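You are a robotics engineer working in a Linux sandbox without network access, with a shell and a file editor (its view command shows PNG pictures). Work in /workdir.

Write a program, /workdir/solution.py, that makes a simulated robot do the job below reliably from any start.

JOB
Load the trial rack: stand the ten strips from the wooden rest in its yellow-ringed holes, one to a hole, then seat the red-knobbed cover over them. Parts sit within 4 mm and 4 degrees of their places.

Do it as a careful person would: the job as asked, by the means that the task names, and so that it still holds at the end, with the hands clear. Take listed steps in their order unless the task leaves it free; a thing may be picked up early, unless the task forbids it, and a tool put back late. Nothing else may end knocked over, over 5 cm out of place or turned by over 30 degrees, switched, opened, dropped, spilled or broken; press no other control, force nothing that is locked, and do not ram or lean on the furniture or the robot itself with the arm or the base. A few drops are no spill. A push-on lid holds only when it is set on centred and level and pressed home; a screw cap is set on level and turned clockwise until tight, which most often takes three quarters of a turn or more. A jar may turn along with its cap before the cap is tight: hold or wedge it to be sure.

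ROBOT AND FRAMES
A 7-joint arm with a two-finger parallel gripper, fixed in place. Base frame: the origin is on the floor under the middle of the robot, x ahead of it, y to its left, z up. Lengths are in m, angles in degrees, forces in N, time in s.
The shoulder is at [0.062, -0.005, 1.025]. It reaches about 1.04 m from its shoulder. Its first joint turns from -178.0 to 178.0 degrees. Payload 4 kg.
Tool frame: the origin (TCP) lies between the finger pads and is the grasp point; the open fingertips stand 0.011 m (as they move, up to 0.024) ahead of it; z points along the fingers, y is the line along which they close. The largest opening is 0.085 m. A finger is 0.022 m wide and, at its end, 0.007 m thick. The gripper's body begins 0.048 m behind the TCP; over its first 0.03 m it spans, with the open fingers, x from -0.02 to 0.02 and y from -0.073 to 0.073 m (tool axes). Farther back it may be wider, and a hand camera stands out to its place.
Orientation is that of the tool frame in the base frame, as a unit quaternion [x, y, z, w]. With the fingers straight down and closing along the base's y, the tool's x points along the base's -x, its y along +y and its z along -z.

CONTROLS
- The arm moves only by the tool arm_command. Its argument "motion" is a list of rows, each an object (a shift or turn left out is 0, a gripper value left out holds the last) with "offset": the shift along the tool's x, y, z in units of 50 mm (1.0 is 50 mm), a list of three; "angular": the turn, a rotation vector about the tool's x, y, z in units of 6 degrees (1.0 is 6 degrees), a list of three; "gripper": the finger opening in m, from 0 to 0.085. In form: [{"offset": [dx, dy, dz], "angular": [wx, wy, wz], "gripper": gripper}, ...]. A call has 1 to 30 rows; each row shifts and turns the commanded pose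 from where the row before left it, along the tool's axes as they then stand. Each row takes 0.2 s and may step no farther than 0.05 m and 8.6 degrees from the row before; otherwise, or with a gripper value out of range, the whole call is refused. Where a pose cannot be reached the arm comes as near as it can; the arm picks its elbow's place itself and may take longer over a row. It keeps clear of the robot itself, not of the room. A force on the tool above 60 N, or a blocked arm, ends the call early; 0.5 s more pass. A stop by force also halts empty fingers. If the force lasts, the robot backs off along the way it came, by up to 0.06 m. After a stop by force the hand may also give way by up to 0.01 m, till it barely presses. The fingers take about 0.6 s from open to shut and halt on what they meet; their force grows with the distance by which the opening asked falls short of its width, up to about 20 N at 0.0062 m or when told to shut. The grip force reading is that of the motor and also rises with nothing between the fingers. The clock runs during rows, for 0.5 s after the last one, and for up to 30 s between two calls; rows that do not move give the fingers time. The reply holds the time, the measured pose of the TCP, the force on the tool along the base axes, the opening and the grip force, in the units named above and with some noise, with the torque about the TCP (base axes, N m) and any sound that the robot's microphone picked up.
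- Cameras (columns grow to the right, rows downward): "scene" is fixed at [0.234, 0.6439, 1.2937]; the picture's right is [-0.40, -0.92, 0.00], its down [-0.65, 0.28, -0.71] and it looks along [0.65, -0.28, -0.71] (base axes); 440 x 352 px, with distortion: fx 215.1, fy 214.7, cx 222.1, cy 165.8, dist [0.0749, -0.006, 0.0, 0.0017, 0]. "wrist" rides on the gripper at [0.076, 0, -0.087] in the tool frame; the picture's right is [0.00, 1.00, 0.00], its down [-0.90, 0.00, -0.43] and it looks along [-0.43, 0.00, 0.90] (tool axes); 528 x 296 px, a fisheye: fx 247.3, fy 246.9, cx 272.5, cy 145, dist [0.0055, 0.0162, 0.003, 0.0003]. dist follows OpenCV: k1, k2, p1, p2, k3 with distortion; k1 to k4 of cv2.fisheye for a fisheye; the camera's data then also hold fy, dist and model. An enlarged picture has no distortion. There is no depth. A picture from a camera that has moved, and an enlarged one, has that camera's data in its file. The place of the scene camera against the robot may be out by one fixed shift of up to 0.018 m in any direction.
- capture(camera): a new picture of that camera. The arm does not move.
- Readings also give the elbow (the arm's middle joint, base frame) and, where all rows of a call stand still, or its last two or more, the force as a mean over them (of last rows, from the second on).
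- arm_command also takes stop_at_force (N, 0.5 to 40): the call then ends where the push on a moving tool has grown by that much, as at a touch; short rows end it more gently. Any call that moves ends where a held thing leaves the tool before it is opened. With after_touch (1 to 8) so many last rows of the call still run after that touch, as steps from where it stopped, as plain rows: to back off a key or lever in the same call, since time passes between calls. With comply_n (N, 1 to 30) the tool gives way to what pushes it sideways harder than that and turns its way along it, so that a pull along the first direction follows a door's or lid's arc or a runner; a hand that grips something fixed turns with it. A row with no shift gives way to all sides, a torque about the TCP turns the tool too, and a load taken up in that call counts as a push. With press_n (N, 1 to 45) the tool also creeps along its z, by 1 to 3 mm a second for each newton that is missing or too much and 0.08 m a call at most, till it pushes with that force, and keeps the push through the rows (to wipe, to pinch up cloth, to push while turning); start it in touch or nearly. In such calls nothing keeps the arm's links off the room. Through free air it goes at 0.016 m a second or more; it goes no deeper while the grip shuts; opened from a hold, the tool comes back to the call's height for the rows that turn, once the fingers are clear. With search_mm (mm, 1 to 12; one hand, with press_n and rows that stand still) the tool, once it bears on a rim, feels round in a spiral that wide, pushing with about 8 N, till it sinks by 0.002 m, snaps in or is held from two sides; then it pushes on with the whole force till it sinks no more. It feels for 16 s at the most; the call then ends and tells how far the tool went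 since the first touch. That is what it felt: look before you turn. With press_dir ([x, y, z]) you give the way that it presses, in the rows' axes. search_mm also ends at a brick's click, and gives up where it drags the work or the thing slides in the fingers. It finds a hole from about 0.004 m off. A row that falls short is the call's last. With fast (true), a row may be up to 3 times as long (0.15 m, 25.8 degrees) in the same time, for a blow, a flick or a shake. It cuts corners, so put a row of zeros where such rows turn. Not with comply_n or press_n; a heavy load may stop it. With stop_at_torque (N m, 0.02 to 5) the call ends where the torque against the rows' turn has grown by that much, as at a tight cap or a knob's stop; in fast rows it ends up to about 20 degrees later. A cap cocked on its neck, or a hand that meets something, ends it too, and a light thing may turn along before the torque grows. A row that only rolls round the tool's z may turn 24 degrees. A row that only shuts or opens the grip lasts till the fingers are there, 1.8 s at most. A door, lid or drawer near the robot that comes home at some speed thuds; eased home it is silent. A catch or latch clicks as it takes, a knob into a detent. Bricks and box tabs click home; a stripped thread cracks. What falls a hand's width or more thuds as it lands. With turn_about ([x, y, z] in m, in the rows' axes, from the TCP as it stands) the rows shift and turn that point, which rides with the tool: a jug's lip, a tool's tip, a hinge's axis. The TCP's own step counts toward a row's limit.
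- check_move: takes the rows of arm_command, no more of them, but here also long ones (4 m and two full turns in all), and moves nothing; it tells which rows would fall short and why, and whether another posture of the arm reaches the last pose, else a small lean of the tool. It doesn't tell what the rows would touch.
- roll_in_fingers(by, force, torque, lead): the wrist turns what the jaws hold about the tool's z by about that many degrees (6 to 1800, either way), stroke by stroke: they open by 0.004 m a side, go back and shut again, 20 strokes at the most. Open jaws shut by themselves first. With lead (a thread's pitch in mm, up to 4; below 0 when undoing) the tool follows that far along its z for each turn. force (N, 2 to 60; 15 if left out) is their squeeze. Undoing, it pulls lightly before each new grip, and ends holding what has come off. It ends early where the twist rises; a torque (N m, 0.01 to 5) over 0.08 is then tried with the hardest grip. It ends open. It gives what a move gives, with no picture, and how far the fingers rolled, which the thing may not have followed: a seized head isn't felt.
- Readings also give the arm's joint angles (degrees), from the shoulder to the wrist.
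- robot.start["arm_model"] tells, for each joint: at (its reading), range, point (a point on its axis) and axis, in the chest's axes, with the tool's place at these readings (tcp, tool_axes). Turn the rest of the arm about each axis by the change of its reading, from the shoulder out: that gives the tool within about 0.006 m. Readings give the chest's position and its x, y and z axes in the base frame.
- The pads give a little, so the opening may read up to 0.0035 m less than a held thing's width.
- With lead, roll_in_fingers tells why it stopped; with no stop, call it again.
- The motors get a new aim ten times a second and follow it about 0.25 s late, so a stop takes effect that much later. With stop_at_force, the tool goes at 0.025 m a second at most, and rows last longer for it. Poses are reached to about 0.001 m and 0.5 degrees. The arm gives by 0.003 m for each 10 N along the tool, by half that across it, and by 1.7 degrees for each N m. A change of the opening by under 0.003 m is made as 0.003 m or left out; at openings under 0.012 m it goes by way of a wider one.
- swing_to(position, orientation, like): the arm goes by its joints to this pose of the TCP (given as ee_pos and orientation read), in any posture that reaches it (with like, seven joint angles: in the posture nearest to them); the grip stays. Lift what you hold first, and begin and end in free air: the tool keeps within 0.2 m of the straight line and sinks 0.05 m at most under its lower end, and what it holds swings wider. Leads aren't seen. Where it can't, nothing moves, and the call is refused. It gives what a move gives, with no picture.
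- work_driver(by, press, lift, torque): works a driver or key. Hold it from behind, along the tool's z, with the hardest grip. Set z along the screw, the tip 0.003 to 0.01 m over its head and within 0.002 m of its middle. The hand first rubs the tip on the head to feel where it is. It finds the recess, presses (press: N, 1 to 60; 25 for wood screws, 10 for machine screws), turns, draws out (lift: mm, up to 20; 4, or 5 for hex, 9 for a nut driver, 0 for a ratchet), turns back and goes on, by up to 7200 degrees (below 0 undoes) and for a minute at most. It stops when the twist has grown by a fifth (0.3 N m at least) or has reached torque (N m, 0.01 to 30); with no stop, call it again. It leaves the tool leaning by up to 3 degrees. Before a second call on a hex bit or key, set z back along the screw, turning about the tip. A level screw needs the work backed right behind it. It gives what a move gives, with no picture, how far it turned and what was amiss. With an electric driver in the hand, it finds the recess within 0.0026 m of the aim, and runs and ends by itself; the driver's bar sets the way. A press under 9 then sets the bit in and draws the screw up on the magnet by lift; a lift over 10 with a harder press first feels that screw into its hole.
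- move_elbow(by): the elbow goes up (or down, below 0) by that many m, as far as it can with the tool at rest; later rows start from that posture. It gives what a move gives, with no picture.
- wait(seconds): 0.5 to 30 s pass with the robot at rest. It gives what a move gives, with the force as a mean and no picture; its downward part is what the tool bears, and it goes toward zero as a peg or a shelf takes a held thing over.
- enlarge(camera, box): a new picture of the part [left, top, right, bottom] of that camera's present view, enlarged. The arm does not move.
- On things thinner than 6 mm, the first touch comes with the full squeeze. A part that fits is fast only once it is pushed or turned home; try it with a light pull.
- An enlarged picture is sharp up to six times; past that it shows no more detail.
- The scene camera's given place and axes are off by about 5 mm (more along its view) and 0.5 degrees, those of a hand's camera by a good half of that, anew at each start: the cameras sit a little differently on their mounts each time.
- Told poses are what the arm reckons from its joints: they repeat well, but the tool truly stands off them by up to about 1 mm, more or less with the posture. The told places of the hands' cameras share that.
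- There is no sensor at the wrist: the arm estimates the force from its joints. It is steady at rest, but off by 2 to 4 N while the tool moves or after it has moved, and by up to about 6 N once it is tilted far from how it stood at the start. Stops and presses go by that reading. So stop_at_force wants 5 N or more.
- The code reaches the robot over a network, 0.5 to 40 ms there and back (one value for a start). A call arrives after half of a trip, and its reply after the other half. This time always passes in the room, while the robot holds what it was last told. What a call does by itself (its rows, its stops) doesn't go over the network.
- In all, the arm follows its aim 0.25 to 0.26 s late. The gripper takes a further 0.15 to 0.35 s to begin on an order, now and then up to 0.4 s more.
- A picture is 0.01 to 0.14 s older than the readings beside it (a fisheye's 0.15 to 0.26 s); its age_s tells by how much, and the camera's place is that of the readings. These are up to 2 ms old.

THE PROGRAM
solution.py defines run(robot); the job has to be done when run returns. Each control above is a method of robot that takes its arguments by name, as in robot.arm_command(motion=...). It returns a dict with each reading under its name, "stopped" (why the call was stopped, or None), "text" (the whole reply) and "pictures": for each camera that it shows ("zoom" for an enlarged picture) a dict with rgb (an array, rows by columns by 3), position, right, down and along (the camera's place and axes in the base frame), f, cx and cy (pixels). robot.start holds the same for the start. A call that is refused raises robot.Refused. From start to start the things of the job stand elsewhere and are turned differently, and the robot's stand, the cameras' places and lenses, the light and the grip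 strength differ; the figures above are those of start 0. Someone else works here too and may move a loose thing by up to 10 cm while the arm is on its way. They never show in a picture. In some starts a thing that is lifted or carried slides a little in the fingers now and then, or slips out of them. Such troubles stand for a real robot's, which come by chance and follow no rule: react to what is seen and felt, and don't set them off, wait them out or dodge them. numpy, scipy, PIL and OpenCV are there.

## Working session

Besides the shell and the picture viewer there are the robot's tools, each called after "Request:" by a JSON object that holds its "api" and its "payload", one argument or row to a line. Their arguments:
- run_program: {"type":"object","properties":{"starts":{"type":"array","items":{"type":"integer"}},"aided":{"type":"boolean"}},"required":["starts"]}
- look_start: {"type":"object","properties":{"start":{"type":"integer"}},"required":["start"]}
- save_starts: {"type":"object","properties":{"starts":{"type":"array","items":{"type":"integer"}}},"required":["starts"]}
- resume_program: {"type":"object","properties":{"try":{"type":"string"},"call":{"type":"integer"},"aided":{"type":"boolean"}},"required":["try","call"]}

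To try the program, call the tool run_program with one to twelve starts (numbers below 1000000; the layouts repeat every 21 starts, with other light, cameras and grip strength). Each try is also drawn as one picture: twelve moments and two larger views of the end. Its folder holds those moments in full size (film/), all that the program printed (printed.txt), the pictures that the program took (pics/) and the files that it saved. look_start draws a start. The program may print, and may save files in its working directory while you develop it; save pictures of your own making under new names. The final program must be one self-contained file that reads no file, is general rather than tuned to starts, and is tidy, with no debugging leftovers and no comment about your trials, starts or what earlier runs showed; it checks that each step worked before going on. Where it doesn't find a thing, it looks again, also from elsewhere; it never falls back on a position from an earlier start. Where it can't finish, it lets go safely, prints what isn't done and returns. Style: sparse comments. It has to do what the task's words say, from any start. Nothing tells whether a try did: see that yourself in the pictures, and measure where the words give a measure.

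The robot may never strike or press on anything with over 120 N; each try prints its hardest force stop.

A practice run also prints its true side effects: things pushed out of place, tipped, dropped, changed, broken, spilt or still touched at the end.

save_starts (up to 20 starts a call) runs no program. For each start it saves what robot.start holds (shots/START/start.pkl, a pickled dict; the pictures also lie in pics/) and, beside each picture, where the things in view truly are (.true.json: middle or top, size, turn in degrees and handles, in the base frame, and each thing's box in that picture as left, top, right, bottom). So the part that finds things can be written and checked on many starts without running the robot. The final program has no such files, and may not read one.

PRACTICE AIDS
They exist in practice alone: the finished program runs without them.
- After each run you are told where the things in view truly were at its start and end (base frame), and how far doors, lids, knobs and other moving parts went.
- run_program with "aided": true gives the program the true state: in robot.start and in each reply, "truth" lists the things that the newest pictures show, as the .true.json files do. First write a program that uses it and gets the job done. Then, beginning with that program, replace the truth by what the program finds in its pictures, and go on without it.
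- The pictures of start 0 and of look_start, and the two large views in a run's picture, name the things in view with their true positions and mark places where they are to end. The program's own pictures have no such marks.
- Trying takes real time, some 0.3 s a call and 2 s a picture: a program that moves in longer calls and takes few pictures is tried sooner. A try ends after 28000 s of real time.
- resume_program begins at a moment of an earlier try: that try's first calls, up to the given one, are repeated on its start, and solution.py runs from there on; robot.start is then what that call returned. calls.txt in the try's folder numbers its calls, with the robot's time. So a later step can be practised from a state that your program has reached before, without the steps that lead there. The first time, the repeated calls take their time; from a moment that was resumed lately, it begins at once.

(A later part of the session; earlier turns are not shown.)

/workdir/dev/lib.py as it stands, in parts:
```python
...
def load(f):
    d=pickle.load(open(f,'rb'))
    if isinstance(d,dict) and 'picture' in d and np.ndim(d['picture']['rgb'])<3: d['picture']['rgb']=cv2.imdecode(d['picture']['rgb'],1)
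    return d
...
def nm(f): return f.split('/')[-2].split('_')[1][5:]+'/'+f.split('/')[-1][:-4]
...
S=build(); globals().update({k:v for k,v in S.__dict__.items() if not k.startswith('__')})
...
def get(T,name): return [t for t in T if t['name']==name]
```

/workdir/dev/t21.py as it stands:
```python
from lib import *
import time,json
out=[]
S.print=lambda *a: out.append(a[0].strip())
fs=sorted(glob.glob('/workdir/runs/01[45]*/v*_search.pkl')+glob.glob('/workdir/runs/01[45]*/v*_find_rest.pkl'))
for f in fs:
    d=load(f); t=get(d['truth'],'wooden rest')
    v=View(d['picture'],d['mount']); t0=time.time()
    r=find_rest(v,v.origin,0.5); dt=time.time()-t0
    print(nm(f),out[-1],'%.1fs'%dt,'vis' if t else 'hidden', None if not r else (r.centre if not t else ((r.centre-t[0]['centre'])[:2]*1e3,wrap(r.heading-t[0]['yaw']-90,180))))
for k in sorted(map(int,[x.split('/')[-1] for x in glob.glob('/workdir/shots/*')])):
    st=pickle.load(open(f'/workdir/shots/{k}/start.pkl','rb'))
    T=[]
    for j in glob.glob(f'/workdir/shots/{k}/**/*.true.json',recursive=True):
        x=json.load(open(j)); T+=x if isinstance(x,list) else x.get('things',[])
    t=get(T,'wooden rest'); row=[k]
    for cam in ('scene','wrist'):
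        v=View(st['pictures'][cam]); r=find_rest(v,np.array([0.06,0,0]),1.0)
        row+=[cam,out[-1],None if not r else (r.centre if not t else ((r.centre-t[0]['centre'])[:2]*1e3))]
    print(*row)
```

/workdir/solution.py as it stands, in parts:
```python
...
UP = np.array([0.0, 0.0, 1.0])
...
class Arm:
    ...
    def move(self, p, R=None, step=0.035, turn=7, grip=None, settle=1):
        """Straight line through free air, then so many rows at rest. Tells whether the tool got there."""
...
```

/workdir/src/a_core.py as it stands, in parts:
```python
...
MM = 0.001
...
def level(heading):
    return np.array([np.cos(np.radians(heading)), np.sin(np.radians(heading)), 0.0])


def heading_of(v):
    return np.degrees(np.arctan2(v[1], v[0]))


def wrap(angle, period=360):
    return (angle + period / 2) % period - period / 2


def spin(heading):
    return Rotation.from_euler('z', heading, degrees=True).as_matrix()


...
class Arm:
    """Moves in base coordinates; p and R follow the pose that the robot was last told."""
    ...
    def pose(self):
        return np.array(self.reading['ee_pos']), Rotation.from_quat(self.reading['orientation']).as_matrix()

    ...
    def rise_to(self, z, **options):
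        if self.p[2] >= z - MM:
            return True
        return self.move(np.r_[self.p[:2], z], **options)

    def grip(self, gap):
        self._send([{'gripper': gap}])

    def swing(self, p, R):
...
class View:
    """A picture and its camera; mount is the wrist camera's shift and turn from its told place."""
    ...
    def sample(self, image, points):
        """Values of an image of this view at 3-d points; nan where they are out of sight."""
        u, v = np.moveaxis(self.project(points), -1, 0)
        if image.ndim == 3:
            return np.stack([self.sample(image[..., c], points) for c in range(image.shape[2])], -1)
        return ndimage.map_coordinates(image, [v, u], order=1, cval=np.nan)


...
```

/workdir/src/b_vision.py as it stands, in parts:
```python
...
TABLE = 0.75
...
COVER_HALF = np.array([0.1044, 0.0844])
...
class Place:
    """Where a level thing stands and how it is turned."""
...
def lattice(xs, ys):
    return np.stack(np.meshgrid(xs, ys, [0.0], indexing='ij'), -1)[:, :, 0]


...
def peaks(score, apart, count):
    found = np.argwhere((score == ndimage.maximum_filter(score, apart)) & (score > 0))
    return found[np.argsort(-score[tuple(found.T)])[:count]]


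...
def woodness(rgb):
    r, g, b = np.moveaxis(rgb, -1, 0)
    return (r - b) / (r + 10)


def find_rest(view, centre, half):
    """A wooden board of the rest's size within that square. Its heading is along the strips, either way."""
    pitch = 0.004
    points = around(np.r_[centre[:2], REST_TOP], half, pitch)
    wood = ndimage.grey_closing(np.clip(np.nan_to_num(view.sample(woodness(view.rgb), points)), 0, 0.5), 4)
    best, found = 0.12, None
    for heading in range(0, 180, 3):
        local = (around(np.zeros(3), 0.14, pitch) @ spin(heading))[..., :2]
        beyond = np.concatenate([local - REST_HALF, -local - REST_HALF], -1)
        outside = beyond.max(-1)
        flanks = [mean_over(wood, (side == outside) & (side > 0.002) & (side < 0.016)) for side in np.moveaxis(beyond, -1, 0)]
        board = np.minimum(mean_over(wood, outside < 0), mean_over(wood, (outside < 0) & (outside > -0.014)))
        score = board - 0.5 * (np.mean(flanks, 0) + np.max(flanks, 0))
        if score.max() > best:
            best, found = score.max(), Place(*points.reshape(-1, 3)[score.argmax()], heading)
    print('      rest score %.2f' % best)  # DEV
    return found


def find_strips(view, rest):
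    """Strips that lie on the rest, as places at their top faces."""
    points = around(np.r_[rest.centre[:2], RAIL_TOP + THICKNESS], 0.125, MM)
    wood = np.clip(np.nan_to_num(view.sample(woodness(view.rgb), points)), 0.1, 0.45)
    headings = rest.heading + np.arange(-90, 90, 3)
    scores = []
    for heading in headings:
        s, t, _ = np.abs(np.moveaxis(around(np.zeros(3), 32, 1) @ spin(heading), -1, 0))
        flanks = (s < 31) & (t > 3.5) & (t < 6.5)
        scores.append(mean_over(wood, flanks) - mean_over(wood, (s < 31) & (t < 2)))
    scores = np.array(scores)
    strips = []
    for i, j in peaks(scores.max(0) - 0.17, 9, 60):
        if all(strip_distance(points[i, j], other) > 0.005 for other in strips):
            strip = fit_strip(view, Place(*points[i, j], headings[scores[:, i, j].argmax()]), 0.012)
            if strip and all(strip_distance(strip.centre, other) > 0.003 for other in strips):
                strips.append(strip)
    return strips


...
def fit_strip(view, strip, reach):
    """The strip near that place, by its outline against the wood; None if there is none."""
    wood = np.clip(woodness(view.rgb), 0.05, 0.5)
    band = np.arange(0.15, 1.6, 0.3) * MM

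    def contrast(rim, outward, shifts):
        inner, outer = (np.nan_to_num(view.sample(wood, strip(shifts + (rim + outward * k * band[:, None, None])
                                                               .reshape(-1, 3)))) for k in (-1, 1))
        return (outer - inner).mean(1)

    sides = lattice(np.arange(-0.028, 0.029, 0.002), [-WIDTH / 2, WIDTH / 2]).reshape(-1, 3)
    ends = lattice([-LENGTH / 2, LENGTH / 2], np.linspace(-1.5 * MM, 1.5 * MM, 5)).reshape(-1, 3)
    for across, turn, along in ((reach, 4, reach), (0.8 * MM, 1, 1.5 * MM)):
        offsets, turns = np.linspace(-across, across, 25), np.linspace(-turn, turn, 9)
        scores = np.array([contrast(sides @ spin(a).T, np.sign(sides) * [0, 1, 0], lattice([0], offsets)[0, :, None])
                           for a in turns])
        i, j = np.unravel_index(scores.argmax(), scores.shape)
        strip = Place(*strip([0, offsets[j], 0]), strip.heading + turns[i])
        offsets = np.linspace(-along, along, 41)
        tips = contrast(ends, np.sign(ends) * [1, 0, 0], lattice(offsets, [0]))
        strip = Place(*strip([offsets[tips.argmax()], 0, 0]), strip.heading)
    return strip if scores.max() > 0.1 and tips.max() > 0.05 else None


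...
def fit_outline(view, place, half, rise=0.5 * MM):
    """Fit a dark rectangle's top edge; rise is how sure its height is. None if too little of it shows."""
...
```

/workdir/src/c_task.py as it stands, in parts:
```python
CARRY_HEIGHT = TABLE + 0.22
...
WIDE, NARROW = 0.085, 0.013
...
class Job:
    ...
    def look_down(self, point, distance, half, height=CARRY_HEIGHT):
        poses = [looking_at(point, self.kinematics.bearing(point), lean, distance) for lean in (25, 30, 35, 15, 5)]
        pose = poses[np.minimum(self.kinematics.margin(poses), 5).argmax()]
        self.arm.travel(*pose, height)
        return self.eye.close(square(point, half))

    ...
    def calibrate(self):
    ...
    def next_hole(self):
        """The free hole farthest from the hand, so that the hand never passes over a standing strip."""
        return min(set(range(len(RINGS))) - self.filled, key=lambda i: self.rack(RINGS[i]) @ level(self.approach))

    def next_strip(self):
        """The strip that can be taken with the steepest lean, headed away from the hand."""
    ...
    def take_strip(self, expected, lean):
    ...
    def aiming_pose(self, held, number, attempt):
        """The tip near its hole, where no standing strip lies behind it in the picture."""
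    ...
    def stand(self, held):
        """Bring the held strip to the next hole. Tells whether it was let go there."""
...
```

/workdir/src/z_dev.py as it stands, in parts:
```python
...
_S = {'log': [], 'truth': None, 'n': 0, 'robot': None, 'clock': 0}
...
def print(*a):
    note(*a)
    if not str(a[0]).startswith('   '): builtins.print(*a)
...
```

Request:
{"api": "resume_program", "payload": {
  "try": "016_start116",
  "call": 212,
  "aided": true
}}

```text
start 116: the program ran to its end; ended at 426 s after 14 calls; force stops 0; side effects: none; picture: runs/017_start116/film.png
truly, at the start (base frame, m): trial rack middle [0.653, 0.136, 0.775], turned -80.0 degrees; test strip middle [0.652, -0.038, 0.779], turned -17.0 degrees; test strip middle [0.641, -0.064, 0.779], turned -20.0 degrees; test strip middle [0.63, -0.09, 0.779], turned -19.0 degrees; test strip middle [0.623, -0.117, 0.779], turned -21.0 degrees; test strip middle [0.612, -0.143, 0.779], turned -16.0 degrees; test strip middle [0.746, -0.07, 0.779], turned -20.0 degrees; test strip middle [0.736, -0.096, 0.779], turned -16.0 degrees; test strip middle [0.729, -0.123, 0.779], turned -17.0 degrees; test strip middle [0.717, -0.149, 0.779], turned -19.0 degrees; test strip middle [0.71, -0.176, 0.779], turned -21.0 degrees; trial cover middle [0.634, 0.403, 0.782], turned 121.0 degrees; wooden rest middle [0.68, -0.107, 0.764], turned -109.0 degrees
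truly, at the end (base frame, m): trial rack middle [0.653, 0.136, 0.775], turned -80.0 degrees; trial cover middle [0.651, 0.135, 0.824], turned 100.0 degrees; wooden rest middle [0.68, -0.107, 0.764], turned -109.0 degrees; spare strip middle [0.856, 0.257, 0.755], turned 93.0 degrees; spare strip middle [0.866, 0.256, 0.755], turned 90.0 degrees; top-up tub middle [0.88, 0.25, 0.775], turned 88.0 degrees; spare strip middle [0.876, 0.258, 0.755], turned 93.0 degrees; spare strip middle [0.886, 0.243, 0.755], turned 92.0 degrees; spare strip middle [0.895, 0.232, 0.755], turned 90.0 degrees; spare strip middle [0.905, 0.239, 0.755], turned 89.0 degrees; spare strip middle [0.915, 0.236, 0.755], turned 87.0 degrees; flask cup middle [0.82, 0.475, 0.982], turned 90.0 degrees; vacuum flask middle [0.82, 0.475, 0.876], turned 90.0 degrees; digital scale middle [0.98, 0.05, 0.759], turned 90.0 degrees; enamel mug middle [0.915, 0.41, 0.79], turned 50.0 degrees
truly, parts that move: digital scale tare button slides from 0 (shut) to 2 (open) mm: -0 at the start, -0 to -0 on the way, -0 at the end
start [0.6491 0.1333 0.8761] [2.5, 2.4, 1.4] {'trial rack': ([0.653, 0.136, 0.775], -80.0, 0), 'trial cover': ([0.651, 0.135, 0.838], 100.0, 0)}
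down [0.6491 0.1336 0.8623] [1.1, -0.8, 7.7] {'trial rack': ([0.653, 0.136, 0.775], -80.0, 0), 'trial cover': ([0.652, 0.135, 0.824], 100.0, 0)}
open [0.649  0.1335 0.8622] [1.2, 1.0, 2.0] {'trial rack': ([0.653, 0.136, 0.775], -80.0, 0), 'trial cover': ([0.651, 0.135, 0.824], 100.0, 0)}
up [0.648  0.1334 0.9082] [1.0, 1.0, -1.6] {'trial rack': ([0.653, 0.136, 0.775], -80.0, 0), 'trial cover': ([0.651, 0.135, 0.824], 100.0, 0)}
high [0.6482 0.1339 0.9712] [-0.9, 2.9, 1.3] {'trial rack': ([0.653, 0.136, 0.775], -80.0, 0), 'trial cover': ([0.651, 0.135, 0.824], 100.0, 0)}
```

```bash
cd /workdir && cat src/a_core.py src/b_vision.py src/c_task.py > solution.py && cat >> solution.py <<'E'

note = print
def run(robot):
    arm = Arm(robot)
    def tell(tag):
        r = robot.capture(camera='wrist'); T = r['truth'] + robot.capture(camera='scene')['truth']
        seen = {t['name']: (t['centre'], t['yaw'], t['tilt']) for t in T if t['name'] in ('trial rack', 'trial cover')}
        print(tag, r['clock'], np.round(arm.pose[0], 4), arm.reading['wrist_force'], seen)
    tell('start')
    for i in range(4):
        robot.wait(seconds=1.5); tell('wait')
E
```

```text
(no output)
```

Request:
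{"api": "resume_program", "payload": {
  "try": "016_start116",
  "call": 217,
  "aided": true
}}

```text
start 116: the program crashed; ended at 427 s after 2 calls; force stops 0; side effects: none; picture: runs/018_start116/film.png
truly, at the start (base frame, m): trial rack middle [0.653, 0.136, 0.775], turned -80.0 degrees; test strip middle [0.652, -0.038, 0.779], turned -17.0 degrees; test strip middle [0.641, -0.064, 0.779], turned -20.0 degrees; test strip middle [0.63, -0.09, 0.779], turned -19.0 degrees; test strip middle [0.623, -0.117, 0.779], turned -21.0 degrees; test strip middle [0.612, -0.143, 0.779], turned -16.0 degrees; test strip middle [0.746, -0.07, 0.779], turned -20.0 degrees; test strip middle [0.736, -0.096, 0.779], turned -16.0 degrees; test strip middle [0.729, -0.123, 0.779], turned -17.0 degrees; test strip middle [0.717, -0.149, 0.779], turned -19.0 degrees; test strip middle [0.71, -0.176, 0.779], turned -21.0 degrees; trial cover middle [0.634, 0.403, 0.782], turned 121.0 degrees; wooden rest middle [0.68, -0.107, 0.764], turned -109.0 degrees
truly, at the end (base frame, m): trial rack middle [0.653, 0.136, 0.775], turned -80.0 degrees; trial cover middle [0.652, 0.135, 0.824], turned 100.0 degrees; flask cup middle [0.82, 0.475, 0.982], turned 90.0 degrees; spare strip middle [0.846, 0.245, 0.755], turned 91.0 degrees; wooden rest middle [0.68, -0.107, 0.764], turned -109.0 degrees; spare strip middle [0.856, 0.257, 0.755], turned 93.0 degrees; top-up tub middle [0.88, 0.25, 0.775], turned 88.0 degrees; spare strip middle [0.866, 0.256, 0.755], turned 90.0 degrees; spare strip middle [0.876, 0.258, 0.755], turned 93.0 degrees; spare strip middle [0.886, 0.243, 0.755], turned 92.0 degrees; spare strip middle [0.895, 0.232, 0.755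], turned 90.0 degrees; spare strip middle [0.905, 0.239, 0.755], turned 89.0 degrees; spare strip middle [0.915, 0.236, 0.755], turned 87.0 degrees; vacuum flask middle [0.82, 0.475, 0.876], turned 90.0 degrees
Traceback (most recent call last):
  File "solution.py", line 1074, in run
    tell('start')
    ~~~~^^^^^^^^^
  File "solution.py", line 1073, in tell
    print(tag, r['clock'], np.round(arm.pose[0], 4), arm.reading['wrist_force'], seen)
               ~^^^^^^^^^
KeyError: 'clock'
```

```bash
cd /workdir && sed -i "s/r\['clock'\], //; s/for i in range(4):\$/for i in range(4):/" solution.py && tail -5 solution.py && python3 - <<'E'
import pickle,numpy as np
d=pickle.load(open('/workdir/runs/016_start116/v220_sight_cover.pkl','rb')); print(d['pose'])
E
grep -n "" runs/016_start116/calls.txt | tail -3; ls runs/016_start116/film
```

```text
        seen = {t['name']: (t['centre'], t['yaw'], t['tilt']) for t in T if t['name'] in ('trial rack', 'trial cover')}
        print(tag, np.round(arm.pose[0], 4), arm.reading['wrist_force'], seen)
    tell('start')
    for i in range(4):
        robot.wait(seconds=1.5); tell('wait')
(array([0.6242, 0.1293, 1.0111]), array([[ 8.82515256e-01,  2.23716098e-01,  4.13664030e-01],
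       [ 2.02984908e-01, -9.74653880e-01,  9.40581785e-02],
       [ 4.24221581e-01,  9.59777332e-04, -9.05557911e-01]]))
218:218 427.8 s swing_to
219:219 429.7 s arm_command
220:220 429.7 s enlarge
00_0s.png
01_25s.png
02_54s.png
03_78s.png
04_107s.png
05_132s.png
06_168s.png
07_201s.png
08_254s.png
09_304s.png
10_382s.png
11_430s.png
```

Request:
{"api": "resume_program", "payload": {
  "try": "016_start116",
  "call": 218,
  "aided": true
}}

```text
start 116: the program ran to its end; ended at 437 s after 14 calls; force stops 0; side effects: none; picture: runs/019_start116/film.png
truly, at the start (base frame, m): trial rack middle [0.653, 0.136, 0.775], turned -80.0 degrees; test strip middle [0.652, -0.038, 0.779], turned -17.0 degrees; test strip middle [0.641, -0.064, 0.779], turned -20.0 degrees; test strip middle [0.63, -0.09, 0.779], turned -19.0 degrees; test strip middle [0.623, -0.117, 0.779], turned -21.0 degrees; test strip middle [0.612, -0.143, 0.779], turned -16.0 degrees; test strip middle [0.746, -0.07, 0.779], turned -20.0 degrees; test strip middle [0.736, -0.096, 0.779], turned -16.0 degrees; test strip middle [0.729, -0.123, 0.779], turned -17.0 degrees; test strip middle [0.717, -0.149, 0.779], turned -19.0 degrees; test strip middle [0.71, -0.176, 0.779], turned -21.0 degrees; trial cover middle [0.634, 0.403, 0.782], turned 121.0 degrees; wooden rest middle [0.68, -0.107, 0.764], turned -109.0 degrees
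truly, at the end (base frame, m): trial rack middle [0.653, 0.136, 0.775], turned -80.0 degrees; trial cover middle [0.652, 0.135, 0.824], turned 100.0 degrees; flask cup middle [0.82, 0.475, 0.982], turned 90.0 degrees; wooden rest middle [0.68, -0.107, 0.764], turned -109.0 degrees; spare strip middle [0.856, 0.257, 0.755], turned 93.0 degrees; top-up tub middle [0.88, 0.25, 0.775], turned 88.0 degrees; spare strip middle [0.866, 0.256, 0.755], turned 90.0 degrees; spare strip middle [0.876, 0.258, 0.755], turned 93.0 degrees; spare strip middle [0.886, 0.243, 0.755], turned 92.0 degrees; spare strip middle [0.895, 0.232, 0.755], turned 90.0 degrees
start [0.6244 0.1294 1.0906] [2.6, 1.3, 1.1] {'trial rack': ([0.653, 0.136, 0.775], -80.0, 0), 'trial cover': ([0.652, 0.135, 0.824], 100.0, 0)}
wait [0.6244 0.1294 1.0906] [2.6, 1.3, 1.1] {'trial rack': ([0.653, 0.136, 0.775], -80.0, 0), 'trial cover': ([0.652, 0.135, 0.824], 100.0, 0)}
wait [0.6244 0.1294 1.0906] [2.6, 1.3, 1.1] {'trial rack': ([0.653, 0.136, 0.775], -80.0, 0), 'trial cover': ([0.652, 0.135, 0.824], 100.0, 0)}
wait [0.6244 0.1294 1.0906] [2.6, 1.3, 1.1] {'trial rack': ([0.653, 0.136, 0.775], -80.0, 0), 'trial cover': ([0.652, 0.135, 0.824], 100.0, 0)}
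wait [0.6244 0.1294 1.0906] [2.6, 1.3, 1.1] {'trial rack': ([0.653, 0.136, 0.775], -80.0, 0), 'trial cover': ([0.652, 0.135, 0.824], 100.0, 0)}
```

```bash
cd /workdir && python3 - <<'E'
s=open('solution.py').read()
s=s.replace("robot.wait(seconds=1.5); tell('wait')","arm.move(arm.p - 0.02 * UP, settle=1); tell('down')")
open('solution.py','w').write(s)
E
```

```text
(no output)
```

Request:
{"api": "resume_program", "payload": {
  "try": "016_start116",
  "call": 218,
  "aided": true
}}

```text
start 116: the program ran to its end; ended at 432 s after 14 calls; force stops 0; side effects: none; picture: runs/020_start116/film.png
truly, at the start (base frame, m): trial rack middle [0.653, 0.136, 0.775], turned -80.0 degrees; test strip middle [0.652, -0.038, 0.779], turned -17.0 degrees; test strip middle [0.641, -0.064, 0.779], turned -20.0 degrees; test strip middle [0.63, -0.09, 0.779], turned -19.0 degrees; test strip middle [0.623, -0.117, 0.779], turned -21.0 degrees; test strip middle [0.612, -0.143, 0.779], turned -16.0 degrees; test strip middle [0.746, -0.07, 0.779], turned -20.0 degrees; test strip middle [0.736, -0.096, 0.779], turned -16.0 degrees; test strip middle [0.729, -0.123, 0.779], turned -17.0 degrees; test strip middle [0.717, -0.149, 0.779], turned -19.0 degrees; test strip middle [0.71, -0.176, 0.779], turned -21.0 degrees; trial cover middle [0.634, 0.403, 0.782], turned 121.0 degrees; wooden rest middle [0.68, -0.107, 0.764], turned -109.0 degrees
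truly, at the end (base frame, m): trial rack middle [0.653, 0.136, 0.775], turned -80.0 degrees; trial cover middle [0.652, 0.135, 0.824], turned 100.0 degrees; wooden rest middle [0.68, -0.107, 0.764], turned -109.0 degrees; spare strip middle [0.856, 0.257, 0.755], turned 93.0 degrees; top-up tub middle [0.88, 0.25, 0.775], turned 88.0 degrees; spare strip middle [0.866, 0.256, 0.755], turned 90.0 degrees; spare strip middle [0.876, 0.258, 0.755], turned 93.0 degrees; spare strip middle [0.886, 0.243, 0.755], turned 92.0 degrees; spare strip middle [0.895, 0.232, 0.755], turned 90.0 degrees; spare strip middle [0.905, 0.239, 0.755], turned 89.0 degrees; flask cup middle [0.82, 0.475, 0.982], turned 90.0 degrees; spare strip middle [0.915, 0.236, 0.755], turned 87.0 degrees; vacuum flask middle [0.82, 0.475, 0.876], turned 90.0 degrees; digital scale middle [0.98, 0.05, 0.759], turned 90.0 degrees
start [0.6244 0.1294 1.0906] [2.6, 1.3, 1.1] {'trial rack': ([0.653, 0.136, 0.775], -80.0, 0), 'trial cover': ([0.652, 0.135, 0.824], 100.0, 0)}
down [0.6246 0.1295 1.0697] [0.0, 1.2, 2.2] {'trial rack': ([0.653, 0.136, 0.775], -80.0, 0), 'trial cover': ([0.652, 0.135, 0.824], 100.0, 0)}
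down [0.6244 0.1294 1.05  ] [0.8, 2.9, 0.4] {'trial rack': ([0.653, 0.136, 0.775], -80.0, 0), 'trial cover': ([0.652, 0.135, 0.824], 100.0, 0)}
down [0.6244 0.1295 1.03  ] [1.4, 1.4, 3.2] {'trial rack': ([0.653, 0.136, 0.775], -80.0, 0), 'trial cover': ([0.652, 0.135, 0.824], 100.0, 0)}
down [0.6243 0.1294 1.0106] [-1.1, -0.1, 2.5] {'trial rack': ([0.653, 0.136, 0.775], -80.0, 0), 'trial cover': ([0.652, 0.135, 0.824], 100.0, 0)}
```

Request:
{"api": "resume_program", "payload": {
  "try": "016_start116",
  "call": 219,
  "aided": true
}}

```text
start 116: the program ran to its end; ended at 434 s after 14 calls; force stops 0; side effects: none; picture: runs/021_start116/film.png
truly, at the start (base frame, m): trial rack middle [0.653, 0.136, 0.775], turned -80.0 degrees; test strip middle [0.652, -0.038, 0.779], turned -17.0 degrees; test strip middle [0.641, -0.064, 0.779], turned -20.0 degrees; test strip middle [0.63, -0.09, 0.779], turned -19.0 degrees; test strip middle [0.623, -0.117, 0.779], turned -21.0 degrees; test strip middle [0.612, -0.143, 0.779], turned -16.0 degrees; test strip middle [0.746, -0.07, 0.779], turned -20.0 degrees; test strip middle [0.736, -0.096, 0.779], turned -16.0 degrees; test strip middle [0.729, -0.123, 0.779], turned -17.0 degrees; test strip middle [0.717, -0.149, 0.779], turned -19.0 degrees; test strip middle [0.71, -0.176, 0.779], turned -21.0 degrees; trial cover middle [0.634, 0.403, 0.782], turned 121.0 degrees; wooden rest middle [0.68, -0.107, 0.764], turned -109.0 degrees
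truly, at the end (base frame, m): trial rack middle [0.653, 0.136, 0.775], turned -80.0 degrees; trial cover middle [0.652, 0.135, 0.824], turned 100.0 degrees; wooden rest middle [0.68, -0.107, 0.764], turned -109.0 degrees; spare strip middle [0.866, 0.256, 0.755], turned 90.0 degrees; top-up tub middle [0.88, 0.25, 0.775], turned 88.0 degrees; spare strip middle [0.876, 0.258, 0.755], turned 93.0 degrees; spare strip middle [0.886, 0.243, 0.755], turned 92.0 degrees; spare strip middle [0.895, 0.232, 0.755], turned 90.0 degrees; spare strip middle [0.905, 0.239, 0.755], turned 89.0 degrees; spare strip middle [0.915, 0.236, 0.755], turned 87.0 degrees; flask cup middle [0.82, 0.475, 0.982], turned 90.0 degrees; digital scale middle [0.98, 0.05, 0.759], turned 90.0 degrees; vacuum flask middle [0.82, 0.475, 0.876], turned 90.0 degrees; enamel mug middle [0.915, 0.41, 0.79], turned 50.0 degrees
start [0.6244 0.1291 1.011 ] [-0.6, 0.2, 3.5] {'trial rack': ([0.653, 0.136, 0.775], -80.0, 0), 'trial cover': ([0.652, 0.135, 0.824], 100.0, 0)}
down [0.6241 0.1289 0.9907] [0.5, 2.8, 3.5] {'trial rack': ([0.653, 0.136, 0.775], -80.0, 0), 'trial cover': ([0.652, 0.135, 0.824], 100.0, 0)}
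down [0.6242 0.1291 0.9712] [-0.6, -0.8, 2.5] {'trial rack': ([0.653, 0.136, 0.775], -80.0, 0), 'trial cover': ([0.652, 0.135, 0.824], 100.0, 0)}
down [0.6246 0.1292 0.9514] [-0.6, 2.2, 1.2] {'trial rack': ([0.653, 0.136, 0.775], -80.0, 0), 'trial cover': ([0.652, 0.135, 0.824], 100.0, 0)}
down [0.6242 0.1293 0.9309] [2.1, 1.5, 3.0] {'trial rack': ([0.653, 0.136, 0.775], -80.0, 0), 'trial cover': ([0.652, 0.135, 0.824], 100.0, 0)}
```

```bash
cd /workdir && cat > dev/t23.py <<'E'
from lib import *
fs=sorted(glob.glob('/workdir/runs/01[456]*/v*_find_rest.pkl'))
ims=[];names=[]
for f in fs:
    d=load(f); t=get(d['truth'],'wooden rest'); v=View(d['picture'],d['mount']); c=np.array(t[0]['centre'])
    T=[x for x in get(d['truth'],'test strip') if x['tilt']<5]
    w=woodness(v.rgb)
    vals=[];fl=[];gs=[];gf=[]
    for x in T:
        pl=Place(*(np.array(x['centre'])+[0,0,0.001]),x['yaw'])
        a=pl(lattice(np.arange(-.028,.028,.002),[-.001,0,.001])); b=pl(lattice(np.arange(-.028,.028,.002),[-.005,.005]))
        vals.append(np.nanmean(v.sample(w,a))); fl.append(np.nanmean(v.sample(w,b))); gs.append(np.nanmean(v.sample(v.grey,a))); gf.append(np.nanmean(v.sample(v.grey,b)))
    ring=np.array([c+0.14*level(a) for a in range(0,360,10)]); ring[:,2]=TABLE
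    print(nm(f),len(T),'strip w %.2f..%.2f flank %.2f..%.2f table %.2f | grey %d..%d flank %d..%d'%(min(vals),max(vals),min(fl),max(fl),np.nanmedian(v.sample(w,ring)),min(gs),max(gs),min(gf),max(gf)))
E
cd dev && python3 t23.py
```

```text
1/v022_find_rest 10 strip w -0.09..-0.02 flank 0.32..0.35 table 0.06 | grey 160..180 flank 62..72
12/v022_find_rest 10 strip w -0.02..0.03 flank 0.38..0.43 table 0.10 | grey 106..153 flank 49..67
105/v019_find_rest 10 strip w 0.04..0.09 flank 0.39..0.44 table 0.14 | grey 173..204 flank 69..81
107/v022_find_rest 10 strip w -0.14..-0.00 flank 0.30..0.34 table 0.08 | grey 165..202 flank 70..80
107/v179_find_rest 1 strip w -0.13..-0.13 flank 0.30..0.30 table 0.08 | grey 216..216 flank 84..84
108/v019_find_rest 10 strip w -0.15..0.01 flank 0.33..0.39 table 0.08 | grey 199..242 flank 80..96
109/v019_find_rest 10 strip w 0.07..0.12 flank 0.42..0.48 table 0.17 | grey 157..195 flank 60..74
110/v019_find_rest 10 strip w -0.06..0.01 flank 0.34..0.43 table 0.10 | grey 177..215 flank 69..84
111/v018_find_rest 10 strip w -0.11..0.02 flank 0.34..0.40 table 0.05 | grey 154..176 flank 61..74
112/v019_find_rest 10 strip w 0.05..0.08 flank 0.39..0.45 table 0.11 | grey 153..199 flank 68..87
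113/v026_find_rest 10 strip w -0.06..-0.02 flank 0.31..0.37 table 0.04 | grey 140..177 flank 56..72
115/v019_find_rest 10 strip w -0.06..0.03 flank 0.29..0.33 table 0.03 | grey 166..198 flank 79..98
118/v018_find_rest 10 strip w -0.05..0.03 flank 0.34..0.38 table 0.06 | grey 180..207 flank 78..88
110/v019_find_rest 10 strip w -0.06..0.00 flank 0.32..0.41 table 0.10 | grey 184..238 flank 68..87
114/v019_find_rest 10 strip w -0.18..-0.06 flank 0.24..0.33 table -0.01 | grey 148..181 flank 59..72
114/v146_find_rest 3 strip w -0.18..-0.14 flank 0.25..0.28 table -0.00 | grey 163..181 flank 63..73
114/v167_find_rest 2 strip w -0.17..-0.14 flank 0.24..0.26 table 0.00 | grey 170..183 flank 73..74
116/v019_find_rest 10 strip w -0.15..-0.07 flank 0.30..0.35 table 0.05 | grey 189..199 flank 74..82
119/v019_find_rest 10 strip w -0.00..0.05 flank 0.38..0.43 table 0.10 | grey 206..225 flank 88..103
120/v019_find_rest 10 strip w 0.02..0.06 flank 0.36..0.42 table 0.08 | grey 184..220 flank 77..89
121/v019_find_rest 10 strip w 0.03..0.10 flank 0.38..0.44 table 0.12 | grey 181..225 flank 74..87
122/v018_find_rest 10 strip w -0.23..-0.08 flank 0.26..0.33 table -0.03 | grey 174..205 flank 67..81
122/v127_find_rest 4 strip w -0.23..-0.12 flank 0.26..0.28 table -0.03 | grey 176..205 flank 70..82
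123/v019_find_rest 10 strip w -0.05..0.05 flank 0.34..0.39 table 0.08 | grey 201..226 flank 85..95
124/v019_find_rest 10 strip w -0.02..0.07 flank 0.37..0.42 table 0.11 | grey 193..214 flank 81..89
125/v018_find_rest 10 strip w -0.03..0.01 flank 0.34..0.40 table 0.08 | grey 159..187 flank 61..71
126/v019_find_rest 10 strip w -0.06..0.08 flank 0.38..0.44 table 0.14 | grey 185..218 flank 72..82
127/v019_find_rest 10 strip w 0.00..0.06 flank 0.39..0.44 table 0.13 | grey 200..236 flank 82..95
```

```bash
cd /workdir && cat > dev/t24.py <<'E'
from lib import *
S.print=lambda *a:None
for tag,rise in (('lower_cover',0.01),('take_cover',0.0005),('sight_cover',0.02)):
  fs=sorted(glob.glob(f'/workdir/runs/01[456]*/v*_{tag}.pkl')); D=[load(f) for f in fs]
  for gamma in (1,1.5,2.2):
    E=[]
    for d in D:
        t=get(d['truth'],'trial cover')[0]; v=View(d['picture'],d['mount'])
        v.__dict__['grey']=255*((v.rgb/255)**gamma).mean(2)
        c=np.array(t['centre'])+[0,0,0.0075]
        r=fit_outline(v,Place(*(c+[0.001,-0.001,0]),t['yaw']+0.5),COVER_HALF,rise)
        if r: E.append(np.r_[(r.centre-c)@spin(heading_of(d['pose'][1][:,0]))*1e3,wrap(r.heading-t['yaw'],180)])
    E=np.array(E); print(tag,gamma,len(E),len(D),'mean',E.mean(0),'sd',E.std(0),'max',np.abs(E).max(0))
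E
cd dev && python3 t24.py
```

```text
lower_cover 1 41 42 mean [ 0.66  0.17 -1.11 -0.  ] sd [0.61 0.6  0.58 0.35] max [2.   1.58 2.45 0.67]
lower_cover 1.5 42 42 mean [ 0.69  0.14 -0.81 -0.02] sd [0.58 0.54 0.42 0.36] max [1.71 1.63 1.58 0.71]
lower_cover 2.2 42 42 mean [ 0.76  0.14 -0.61 -0.02] sd [0.58 0.54 0.39 0.35] max [1.74 1.68 1.44 0.74]
take_cover 1 21 21 mean [ 0.76  0.28 -0.26 -0.06] sd [0.63 0.5  0.33 0.29] max [1.81 1.15 0.96 0.57]
take_cover 1.5 21 21 mean [ 0.84  0.29  0.07 -0.06] sd [0.62 0.49 0.23 0.28] max [1.86 1.12 0.55 0.58]
take_cover 2.2 21 21 mean [ 0.92  0.3   0.4  -0.06] sd [0.61 0.49 0.23 0.29] max [1.92 1.11 0.78 0.6 ]
sight_cover 1 42 43 mean [0.   0.01 0.61 0.  ] sd [0.63 0.54 0.51 0.3 ] max [1.31 1.45 2.36 0.58]
sight_cover 1.5 42 43 mean [0.06 0.04 0.87 0.  ] sd [0.6  0.54 0.44 0.3 ] max [1.17 1.4  2.5  0.57]
sight_cover 2.2 42 43 mean [0.17 0.09 1.14 0.01] sd [0.72 0.58 0.39 0.31] max [2.76 1.5  2.56 0.6 ]
```

```bash
cd /workdir && cat > dev/t24.py <<'E'
from lib import *
S.print=lambda *a:None
for tag,rise in (('lower_cover',0.01),('take_cover',0.0005),('sight_cover',0.02)):
  fs=sorted(glob.glob(f'/workdir/runs/01[456]*/v*_{tag}.pkl')); D=[load(f) for f in fs]
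  for gamma,off in ((1.5,0),(1.5,-0.5),(1.5,0.5)):
    E=[]
    for d in D:
        t=get(d['truth'],'trial cover')[0]; pic=dict(d['picture']); pic['cx']+=off; pic['cy']+=off; v=View(pic,d['mount'])
        v.__dict__['grey']=255*((v.rgb/255)**gamma).mean(2)
        c=np.array(t['centre'])+[0,0,0.0075]
        r=fit_outline(v,Place(*(c+[0.001,-0.001,0]),t['yaw']+0.5),COVER_HALF,rise)
        if r: E.append(np.r_[(r.centre-c)@spin(heading_of(d['pose'][1][:,0]))*1e3,wrap(r.heading-t['yaw'],180)])
    E=np.array(E); print(tag,gamma,off,len(E),len(D),'mean',E.mean(0),'sd',E.std(0),'max',np.abs(E).max(0))
E
cd dev && python3 t24.py; cd ..; grep -h "^ *[0-9.]* rack " runs/016*/log.txt | awk '{print}' | grep -v "^ *1[0-9]\.[0-9] " | sed 's/.*err., (\[//; s/\]).*//' | awk '{x+=$1;y+=$2;n++} END{print "rack bias",x/n,y/n,n}'
```

```text
lower_cover 1.5 0 42 42 mean [ 0.69  0.14 -0.81 -0.02] sd [0.58 0.54 0.42 0.36] max [1.71 1.63 1.58 0.71]
lower_cover 1.5 -0.5 42 42 mean [ 0.36 -0.28 -0.77  0.01] sd [0.57 0.53 0.44 0.34] max [1.34 1.38 1.84 0.7 ]
lower_cover 1.5 0.5 42 42 mean [ 1.06  0.57 -0.88 -0.03] sd [0.58 0.54 0.44 0.37] max [2.06 2.03 1.66 0.75]
take_cover 1.5 0 21 21 mean [ 0.84  0.29  0.07 -0.06] sd [0.62 0.49 0.23 0.28] max [1.86 1.12 0.55 0.58]
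take_cover 1.5 -0.5 21 21 mean [ 0.35 -0.21  0.16 -0.05] sd [0.61 0.49 0.24 0.29] max [1.35 1.54 0.65 0.57]
take_cover 1.5 0.5 21 21 mean [ 1.32  0.8  -0.04 -0.07] sd [0.62 0.49 0.24 0.29] max [2.36 1.63 0.49 0.59]
sight_cover 1.5 0 42 43 mean [0.06 0.04 0.87 0.  ] sd [0.6  0.54 0.44 0.3 ] max [1.17 1.4  2.5  0.57]
sight_cover 1.5 -0.5 42 43 mean [-0.33 -0.35  0.88  0.  ] sd [0.61 0.54 0.44 0.3 ] max [1.61 1.74 2.47 0.57]
sight_cover 1.5 0.5 42 43 mean [0.46 0.43 0.86 0.  ] sd [0.6  0.54 0.44 0.3 ] max [1.48 1.52 2.46 0.58]
rack bias 0.319167 0.00291667 24
```

```bash
cd /workdir && python3 - <<'E'
s=open('src/b_vision.py').read()
s=s.replace("wood = np.clip(np.nan_to_num(view.sample(woodness(view.rgb), points)), 0.1, 0.45)","wood = np.nan_to_num(view.sample(woodness(view.rgb), points))")
s=s.replace("peaks(scores.max(0) - 0.17, 9, 60)","peaks(scores.max(0) - 0.2, 9, 60)")
s=s.replace("wood = np.clip(woodness(view.rgb), 0.05, 0.5)","wood = woodness(view.rgb)")
s=s.replace("wood = ndimage.grey_closing(np.clip(np.nan_to_num(view.sample(woodness(view.rgb), points)), 0, 0.5), 4)","wood = ndimage.grey_closing(np.nan_to_num(view.sample(woodness(view.rgb), points)), 4)")
s=s.replace("return (r - b) / (r + 10)","return np.clip((r - b) / (r + 10), -0.15, 0.5)")
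s=s.replace("    return strip if scores.max() > 0.1 and tips.max() > 0.05 else None","    print('      fit_strip %.2f %.2f' % (scores.max(), tips.max()))  # DEV\n    return strip if scores.max() > 0.1 and tips.max() > 0.05 else None")
open('src/b_vision.py','w').write(s)
E
cat > dev/t25.py <<'E'
from lib import *
out=[]; S.print=lambda *a: out.append(a[0])
fs=sorted(glob.glob('/workdir/runs/01[456]*/v*_find_rest.pkl'))
for f in fs:
    d=load(f); t=get(d['truth'],'wooden rest'); v=View(d['picture'],d['mount']); c=np.array(t[0]['centre'])
    T=[x for x in get(d['truth'],'test strip') if x['tilt']<5]
    out.clear(); r=find_rest(v,c,0.2); st=find_strips(v,r)
    e=np.array([min(np.linalg.norm(s.centre[:2]-x['centre'][:2]) for x in T) for s in st])*1e3
    sc=np.array([list(map(float,o.split()[1:])) for o in out if 'fit_strip' in o])
    print(nm(f),out[0].strip(),len(T),len(st),len(sc),'err max %.1f'%e.max(),sc.min(0))
E=[];SC=[]
for f in sorted(glob.glob('/workdir/runs/01[456]*/v*_take_strip.pkl')):
    d=load(f); v=View(d['picture'],d['mount']); p,R=d['pose']
    T=[x for x in get(d['truth'],'test strip') if x['tilt']<5]
    x=min(T,key=lambda x:np.linalg.norm((np.array(x['centre'])-p-0.05*level(heading_of(R[:,0])))[:2]))
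    h=heading_of(R[:,0]); c=np.array(x['centre'])+[0,0,0.001]
    out.clear(); s=fit_strip(v,Place(*(c+[0.002,-0.001,0]),h),0.006); SC.append(list(map(float,out[0].split()[1:])))
    if s: E.append(np.r_[(s.centre-c)[:2]@spin(h)[:2,:2]*1e3,wrap(s.heading-x['yaw'],180)])
    else: print('none',f)
E=np.array(E); print(len(E),E.mean(0),E.std(0),np.abs(E).max(0),np.min(SC,0))
E
cd dev && python3 t25.py; python3 t21.py | awk '{print $1,$2,$3,$4,$5,$6,$7,$8,$9,$10,$11,$12,$13,$14}' | grep -E "hidden|scene" | cut -c1-110
```

```text
1/v022_find_rest rest score 0.27 10 10 10 err max 1.3 [0.18 0.14]
12/v022_find_rest rest score 0.30 10 10 10 err max 0.8 [0.24 0.15]
105/v019_find_rest rest score 0.27 10 10 10 err max 0.8 [0.16 0.12]
107/v022_find_rest rest score 0.24 10 10 10 err max 1.8 [0.15 0.12]
107/v179_find_rest rest score 0.25 1 1 1 err max 1.1 [0.21 0.15]
108/v019_find_rest rest score 0.27 10 11 11 err max 52.0 [0.16 0.07]
109/v019_find_rest rest score 0.28 10 10 10 err max 1.2 [0.24 0.14]
110/v019_find_rest rest score 0.25 10 10 11 err max 1.6 [0.09 0.04]
111/v018_find_rest rest score 0.27 10 10 10 err max 0.6 [0.22 0.16]
112/v019_find_rest rest score 0.28 10 10 10 err max 1.7 [0.24 0.12]
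113/v026_find_rest rest score 0.31 10 10 10 err max 1.1 [0.22 0.14]
115/v019_find_rest rest score 0.28 10 10 10 err max 1.7 [0.19 0.14]
118/v018_find_rest rest score 0.28 10 10 10 err max 1.4 [0.17 0.12]
110/v019_find_rest rest score 0.23 10 10 12 err max 1.3 [0.09 0.04]
114/v019_find_rest rest score 0.23 10 10 10 err max 1.5 [0.21 0.14]
114/v146_find_rest rest score 0.24 3 3 3 err max 1.4 [0.22 0.15]
114/v167_find_rest rest score 0.24 2 2 2 err max 1.4 [0.21 0.15]
116/v019_find_rest rest score 0.26 10 10 10 err max 1.5 [0.2  0.15]
119/v019_find_rest rest score 0.28 10 10 10 err max 1.1 [0.23 0.15]
120/v019_find_rest rest score 0.29 10 10 10 err max 1.2 [0.21 0.11]
121/v019_find_rest rest score 0.28 10 10 10 err max 1.7 [0.19 0.12]
122/v018_find_rest rest score 0.28 10 10 10 err max 1.0 [0.2  0.14]
122/v127_find_rest rest score 0.29 4 4 4 err max 1.0 [0.21 0.15]
123/v019_find_rest rest score 0.28 10 10 10 err max 1.2 [0.17 0.12]
124/v019_find_rest rest score 0.26 10 10 10 err max 1.4 [0.2  0.13]
125/v018_find_rest rest score 0.28 10 10 10 err max 0.9 [0.23 0.14]
126/v019_find_rest rest score 0.25 10 10 11 err max 0.9 [0.05 0.03]
127/v019_find_rest rest score 0.28 10 10 10 err max 1.4 [0.25 0.15]
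229 [-0.02 -0.02 -0.02] [0.82 0.55 0.32] [2.85 1.57 0.78] [0.28 0.16]
1/v004_search rest score 0.13 0.8s hidden [ 0.7 -0.12 0.76]    
12/v004_search rest score 0.12 0.8s hidden None       
105/v207_search rest score 0.25 0.8s hidden [ 0.73 -0.11 0.76]    
109/v004_search rest score 0.23 0.8s hidden [0.7 0.02 0.76]     
110/v004_search rest score 0.21 0.8s hidden [ 0.66 -0.06 0.76]    
113/v004_search rest score 0.12 0.8s hidden None       
113/v008_search rest score 0.14 0.8s hidden [ 0.73 -0.02 0.76]    
114/v014_search rest score 0.12 0.8s hidden [ 0.6 -0.02 0.76]    
114/v020_search rest score 0.12 0.8s hidden None       
114/v023_search rest score 0.12 0.8s hidden None       
114/v027_search rest score 0.12 0.8s hidden None       
114/v030_search rest score 0.12 0.8s hidden None       
114/v033_search rest score 0.12 0.8s hidden None       
116/v014_search rest score 0.19 0.8s hidden [ 0.67 -0.11 0.76]    
116/v020_search rest score 0.12 0.8s hidden None       
116/v023_search rest score 0.18 0.8s hidden [ 0.68 -0.12 0.76]    
116/v026_search rest score 0.12 0.8s hidden None       
116/v029_search rest score 0.12 0.8s hidden None       
116/v033_search rest score 0.12 0.8s hidden None       
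0 scene rest score 0.15 [ 0.74 -0.13 0.76] wrist rest score 0.12 None
1 scene rest score 0.20 [ 0.71 -0.12 0.76] wrist rest score 0.21 [
2 scene rest score 0.12 None wrist rest score 0.24 [-5. 0.]  
3 scene rest score 0.19 [-8. -6.] wrist rest score 0.22 [-4. -2.] 
4 scene rest score 0.17 [0.71 0.01 0.76] wrist rest score 0.13 [0.69 0.01
5 scene rest score 0.16 [16. 15.] wrist rest score 0.18 [ 0. -5.]
6 scene rest score 0.19 [ 0.67 -0.02 0.76] wrist rest score 0.22 [
7 scene rest score 0.14 [-13. -12.] wrist rest score 0.17 [-5. 4.] 
8 scene rest score 0.16 [ 18. -18.] wrist rest score 0.22 [-2. -6.]
9 scene rest score 0.15 [ 24. -30.] wrist rest score 0.29 [0. 2.]
10 scene rest score 0.18 [ 11. -20.] wrist rest score 0.20 [-1. -4.]
11 scene rest score 0.17 [ 4. -5.] wrist rest score 0.20 [-4. -5.]
12 scene rest score 0.18 [-4. -5.] wrist rest score 0.15 [-4. -1.] 
13 scene rest score 0.17 [-5. 7.] wrist rest score 0.23 [-9. 3.] 
14 scene rest score 0.17 [ 0.71 -0.03 0.76] wrist rest score 0.12 None
15 scene rest score 0.23 [10. 8.] wrist rest score 0.18 [-6. 8.] 
16 scene rest score 0.15 [ 13. -11.] wrist rest score 0.21 [-3. 1.]
17 scene rest score 0.15 [0.67 0.05 0.76] wrist rest score 0.12 None 
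18 scene rest score 0.17 [-1. -6.] wrist rest score 0.25 [-1. -2.] 
19 scene rest score 0.19 [ 0.62 -0.03 0.76] wrist rest score 0.12 None
20 scene rest score 0.18 [ 16. -31.] wrist rest score 0.17 [0. 1.]
21 scene rest score 0.19 [23. -8.] wrist rest score 0.21 [3. 4.] 
28 scene rest score 0.22 [ 0.26 -0.57 0.76] wrist rest score 0.12 None
42 scene rest score 0.16 [19. 24.] wrist rest score 0.18 [-5. -4.] 
49 scene rest score 0.24 [-1. 4.] wrist rest score 0.25 [-1. 0.] 
```

```bash
cd /workdir && for d in runs/01[456]_start*; do echo -n "${d#runs/} end: "; grep "held: sides" $d/log.txt | sed 's/.*\[//; s/\]//' | awk '{printf "%s/%s ", $3,$4}'; echo; done | cut -c1-170
```

```text
014_start1 end: 0.1/0.8 -0.3/0.6 -0.3/1.3 -0.4/1.1 0.2/0.6 0.8/1.5 0.6/1.3 0.3/1.2 0.3/1. 0.7/1. 0.8/1.2 0.6/1.2 
014_start12 end: 0.1/0.9 0.4/1.2 -0.1/0.8 0.4/1.1 -0./0.5 0.3/1.1 0.2/1. 0.1/0.9 0.2/1. 0.9/1.1 
015_start105 end: 0.4/1.1 1.6/1.5 2.3/2.8 0.3/0.9 0.6/1. 0.3/1.1 0.6/1.4 0.6/1.6 0.2/11.4 -0.2/-6.2 0.2/-0.6 0.3/11.5 -0.3/-6.4 0.3/-0.2 
015_start107 end: 0.5/-0.6 0.7/1.2 0.5/1.2 0.5/1.2 0.4/0.9 0.2/1. 0.3/0.8 0.3/1. 1.7/2.6 0.6/1.3 
015_start108 end: -0.6/0.2 -0.5/0.5 -0./1.3 -0.7/0.4 -0.3/0.4 -0.5/0.3 -0.6/0.1 -0.5/0.3 -0.5/0.1 -0.5/0.2 
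015_start109 end: -0.3/0.1 1.1/0.9 -0.2/0.8 -0.1/0.4 -0.1/0.4 -0.2/0.3 -0.3/0.3 -0.1/1.1 -0.3/0.7 -0.3/-1.2 
015_start110 end: -0.4/-0.1 -0.2/0.4 0.9/0.4 -0./-1.9 -0.2/10.3 -0./-5.7 0.2/11.6 -0.1/-7.6 -0./10.5 -0.6/-7.8 0.5/10.6 -0.1/-7. 0.2/10.9 -0.5/13.9 -0.7/-13.6 0.2/-1. 
015_start111 end: 1./1.5 2.2/2.7 2.3/11.8 0.1/-5.9 -0.2/-0.2 0.4/1.2 0.3/0.4 0.4/1.2 -0.4/0.1 0.2/0.8 0.2/0.6 1./1.2 
015_start112 end: 0.2/1.2 0.2/0.9 0.1/0.8 0.1/1.5 1.1/0.6 0.3/1.6 -0.1/1.2 -0.1/1. -0.1/0.6 0.8/1. 
015_start113 end: 0.5/1.3 1.4/1. 0.2/0.9 0.9/1.8 0.3/0.7 1./-0.3 -0.2/0.3 0.2/1. 0.5/1.1 0.6/1.4 
015_start114 end: 
015_start115 end: 0.6/0.7 -0.1/0.1 0.1/-0.1 0.2/0.5 0.1/0.5 0.3/0.2 0.5/0.4 0.3/-0. 0.4/0.4 0.1/0.5 
015_start116 end: 
015_start118 end: 1.3/0.4 -0./0.8 -0./0.6 0.2/0.9 1.6/-3. 0.2/0.6 -0.4/-0. -0./0.7 0.6/-0. -0.4/0.4 0.1/0.3 
016_start110 end: 0.2/0.8 -0.1/0.6 0.3/0.8 -0./-1.3 0.1/0.4 -0.1/0.5 -0.7/0.1 -0.4/0.3 -0./0.5 -0.3/0.4 
016_start114 end: -0./0.5 -0.3/0.1 1.2/1.5 0.8/-0.2 -0.3/0.1 -0.9/-0.3 -0.8/-0.4 -0.4/-0. 
016_start116 end: -0./0.7 0.2/1.2 0.7/1.6 0.4/1.2 0.3/0.9 0.5/1.3 0.1/0.9 0.5/1.5 0.5/1.5 0.6/1.5 
016_start119 end: 0.6/1.3 0.5/1.4 0.9/1.3 0.3/0.6 0.4/0.8 4./2.7 -0.1/0.5 0.2/0.6 0.4/-0.3 2.6/2.6 0.3/0.7 
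016_start120 end: 0.3/0.7 0.3/0.4 0.5/0.5 0.1/0.3 0.5/0.5 0.3/0.8 0.3/0.3 0.4/0.9 0.5/0.7 0.4/0.9 
016_start121 end: -0.3/0.8 -0.5/0.5 -0.4/0.7 0.1/1.3 0.3/-0.4 -1.3/-0.3 -1./0.1 -0.9/-0.2 -1.3/-0.2 -1.1/-0.1 
016_start122 end: 1.9/-0.1 -0./0.1 0.7/1.3 0.2/0.6 1.6/1.9 0.3/0.9 -0.5/0.3 
016_start123 end: 0.4/1. 0.2/0.2 -0.3/0.5 0.1/0.8 0.2/0.9 -0./0.2 -0.1/0.4 -0.7/-0.2 -0.1/0.5 -0.6/0.3 
016_start124 end: 0.3/1. 0.4/0.7 0.4/0.5 0.1/0.6 0.8/1.9 0.1/0.7 0.3/1.4 -0.3/0.2 0.3/0.8 -0.3/0.5 
016_start125 end: 0.1/0.6 0.2/1.4 -0.2/0.7 -0.1/0.4 -0.1/0.2 -0.3/0.4 -0.3/0.4 0.7/1.1 -0.3/0.3 -0.3/-1.3 
016_start126 end: -0.1/0.4 0.5/1.2 0.1/0.8 -0.1/0.6 -0./1. -0./0.4 -0.1/0.7 -0.1/0.8 -0.2/0.2 -0.2/0.5 
016_start127 end: 0.2/1.3 0.1/-1.9 0.2/0.8 0.1/1. 0.4/1.1 0.4/-0.6 0.7/1.2 0.1/0.7 -0.2/0.4 0.2/1.2 0.2/1.1 
```

```bash
cd /workdir && sed -i 's/return strip if scores.max() > 0.1 and tips.max() > 0.05 else None/return strip if scores.max() > 0.12 and tips.max() > 0.08 else None/' src/b_vision.py && cat src/a_core.py src/b_vision.py src/c_task.py src/z_dev.py > solution.py && cat >> solution.py <<'E'

def _run(robot):
    job = Job(robot); arm = job.arm
    job.calibrate(); job.find_rest()
    rng = np.random.default_rng(int(abs(job.rack.centre[0]) * 1e6) % 1000)
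    for k in range(10):
        job.find_rest()
        job.strips = [s for s in job.strips if abs(wrap(s.heading - job.rest.heading, 180)) < 8]
        if not job.strips: break
        held = job.take_strip(*job.next_strip())
        if not held: continue
        mode = [4, 4, 0, 1, 2, 3, 0, 2, 3, 1][k]
        if mode == 4:
            job.stand(held); continue
        p, R = job.aiming_pose(held, job.next_hole(), 0)
        if mode == 1: arm.rise_to(arm.p[2] + rng.uniform(0.03, 0.14))
        if mode >= 2:
            arm.rise_to(CARRY_HEIGHT)
            f = rng.uniform(0.25, 0.9) if mode == 2 else 1
            Rm = arm.R @ Rotation.from_rotvec(f * Rotation.from_matrix(arm.R.T @ R).as_rotvec()).as_matrix()
            arm.swing(np.r_[(arm.p + f * (p - arm.p))[:2], CARRY_HEIGHT], Rm)
            if mode == 3: arm.move(np.r_[p[:2], rng.uniform(p[2], CARRY_HEIGHT)], R)
        mid = arm.p + arm.R @ held([0.032, 0, 0])
        arm.grip(0.012); robot.wait(seconds=1)
        note('DROP mode', mode, np.round(mid / MM))
        arm.rise_to(CARRY_HEIGHT, grip=WIDE)
        job.look_down(np.r_[mid[:2], 0.77], 0.28, 0.13)
        for t in _S['truth']:
            if t['name'] == 'test strip': note('    STRAY?', np.round(np.array(t['centre']) / MM), t['yaw'], t['tilt'])
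    for c in (job.rest.centre, (job.rest.centre + job.rack.centre) / 2, job.rack.centre):
        job.look_down(np.r_[c[:2], 0.77], 0.28, 0.13)
E
python3 -m py_compile solution.py
```

```text
(no output)
```

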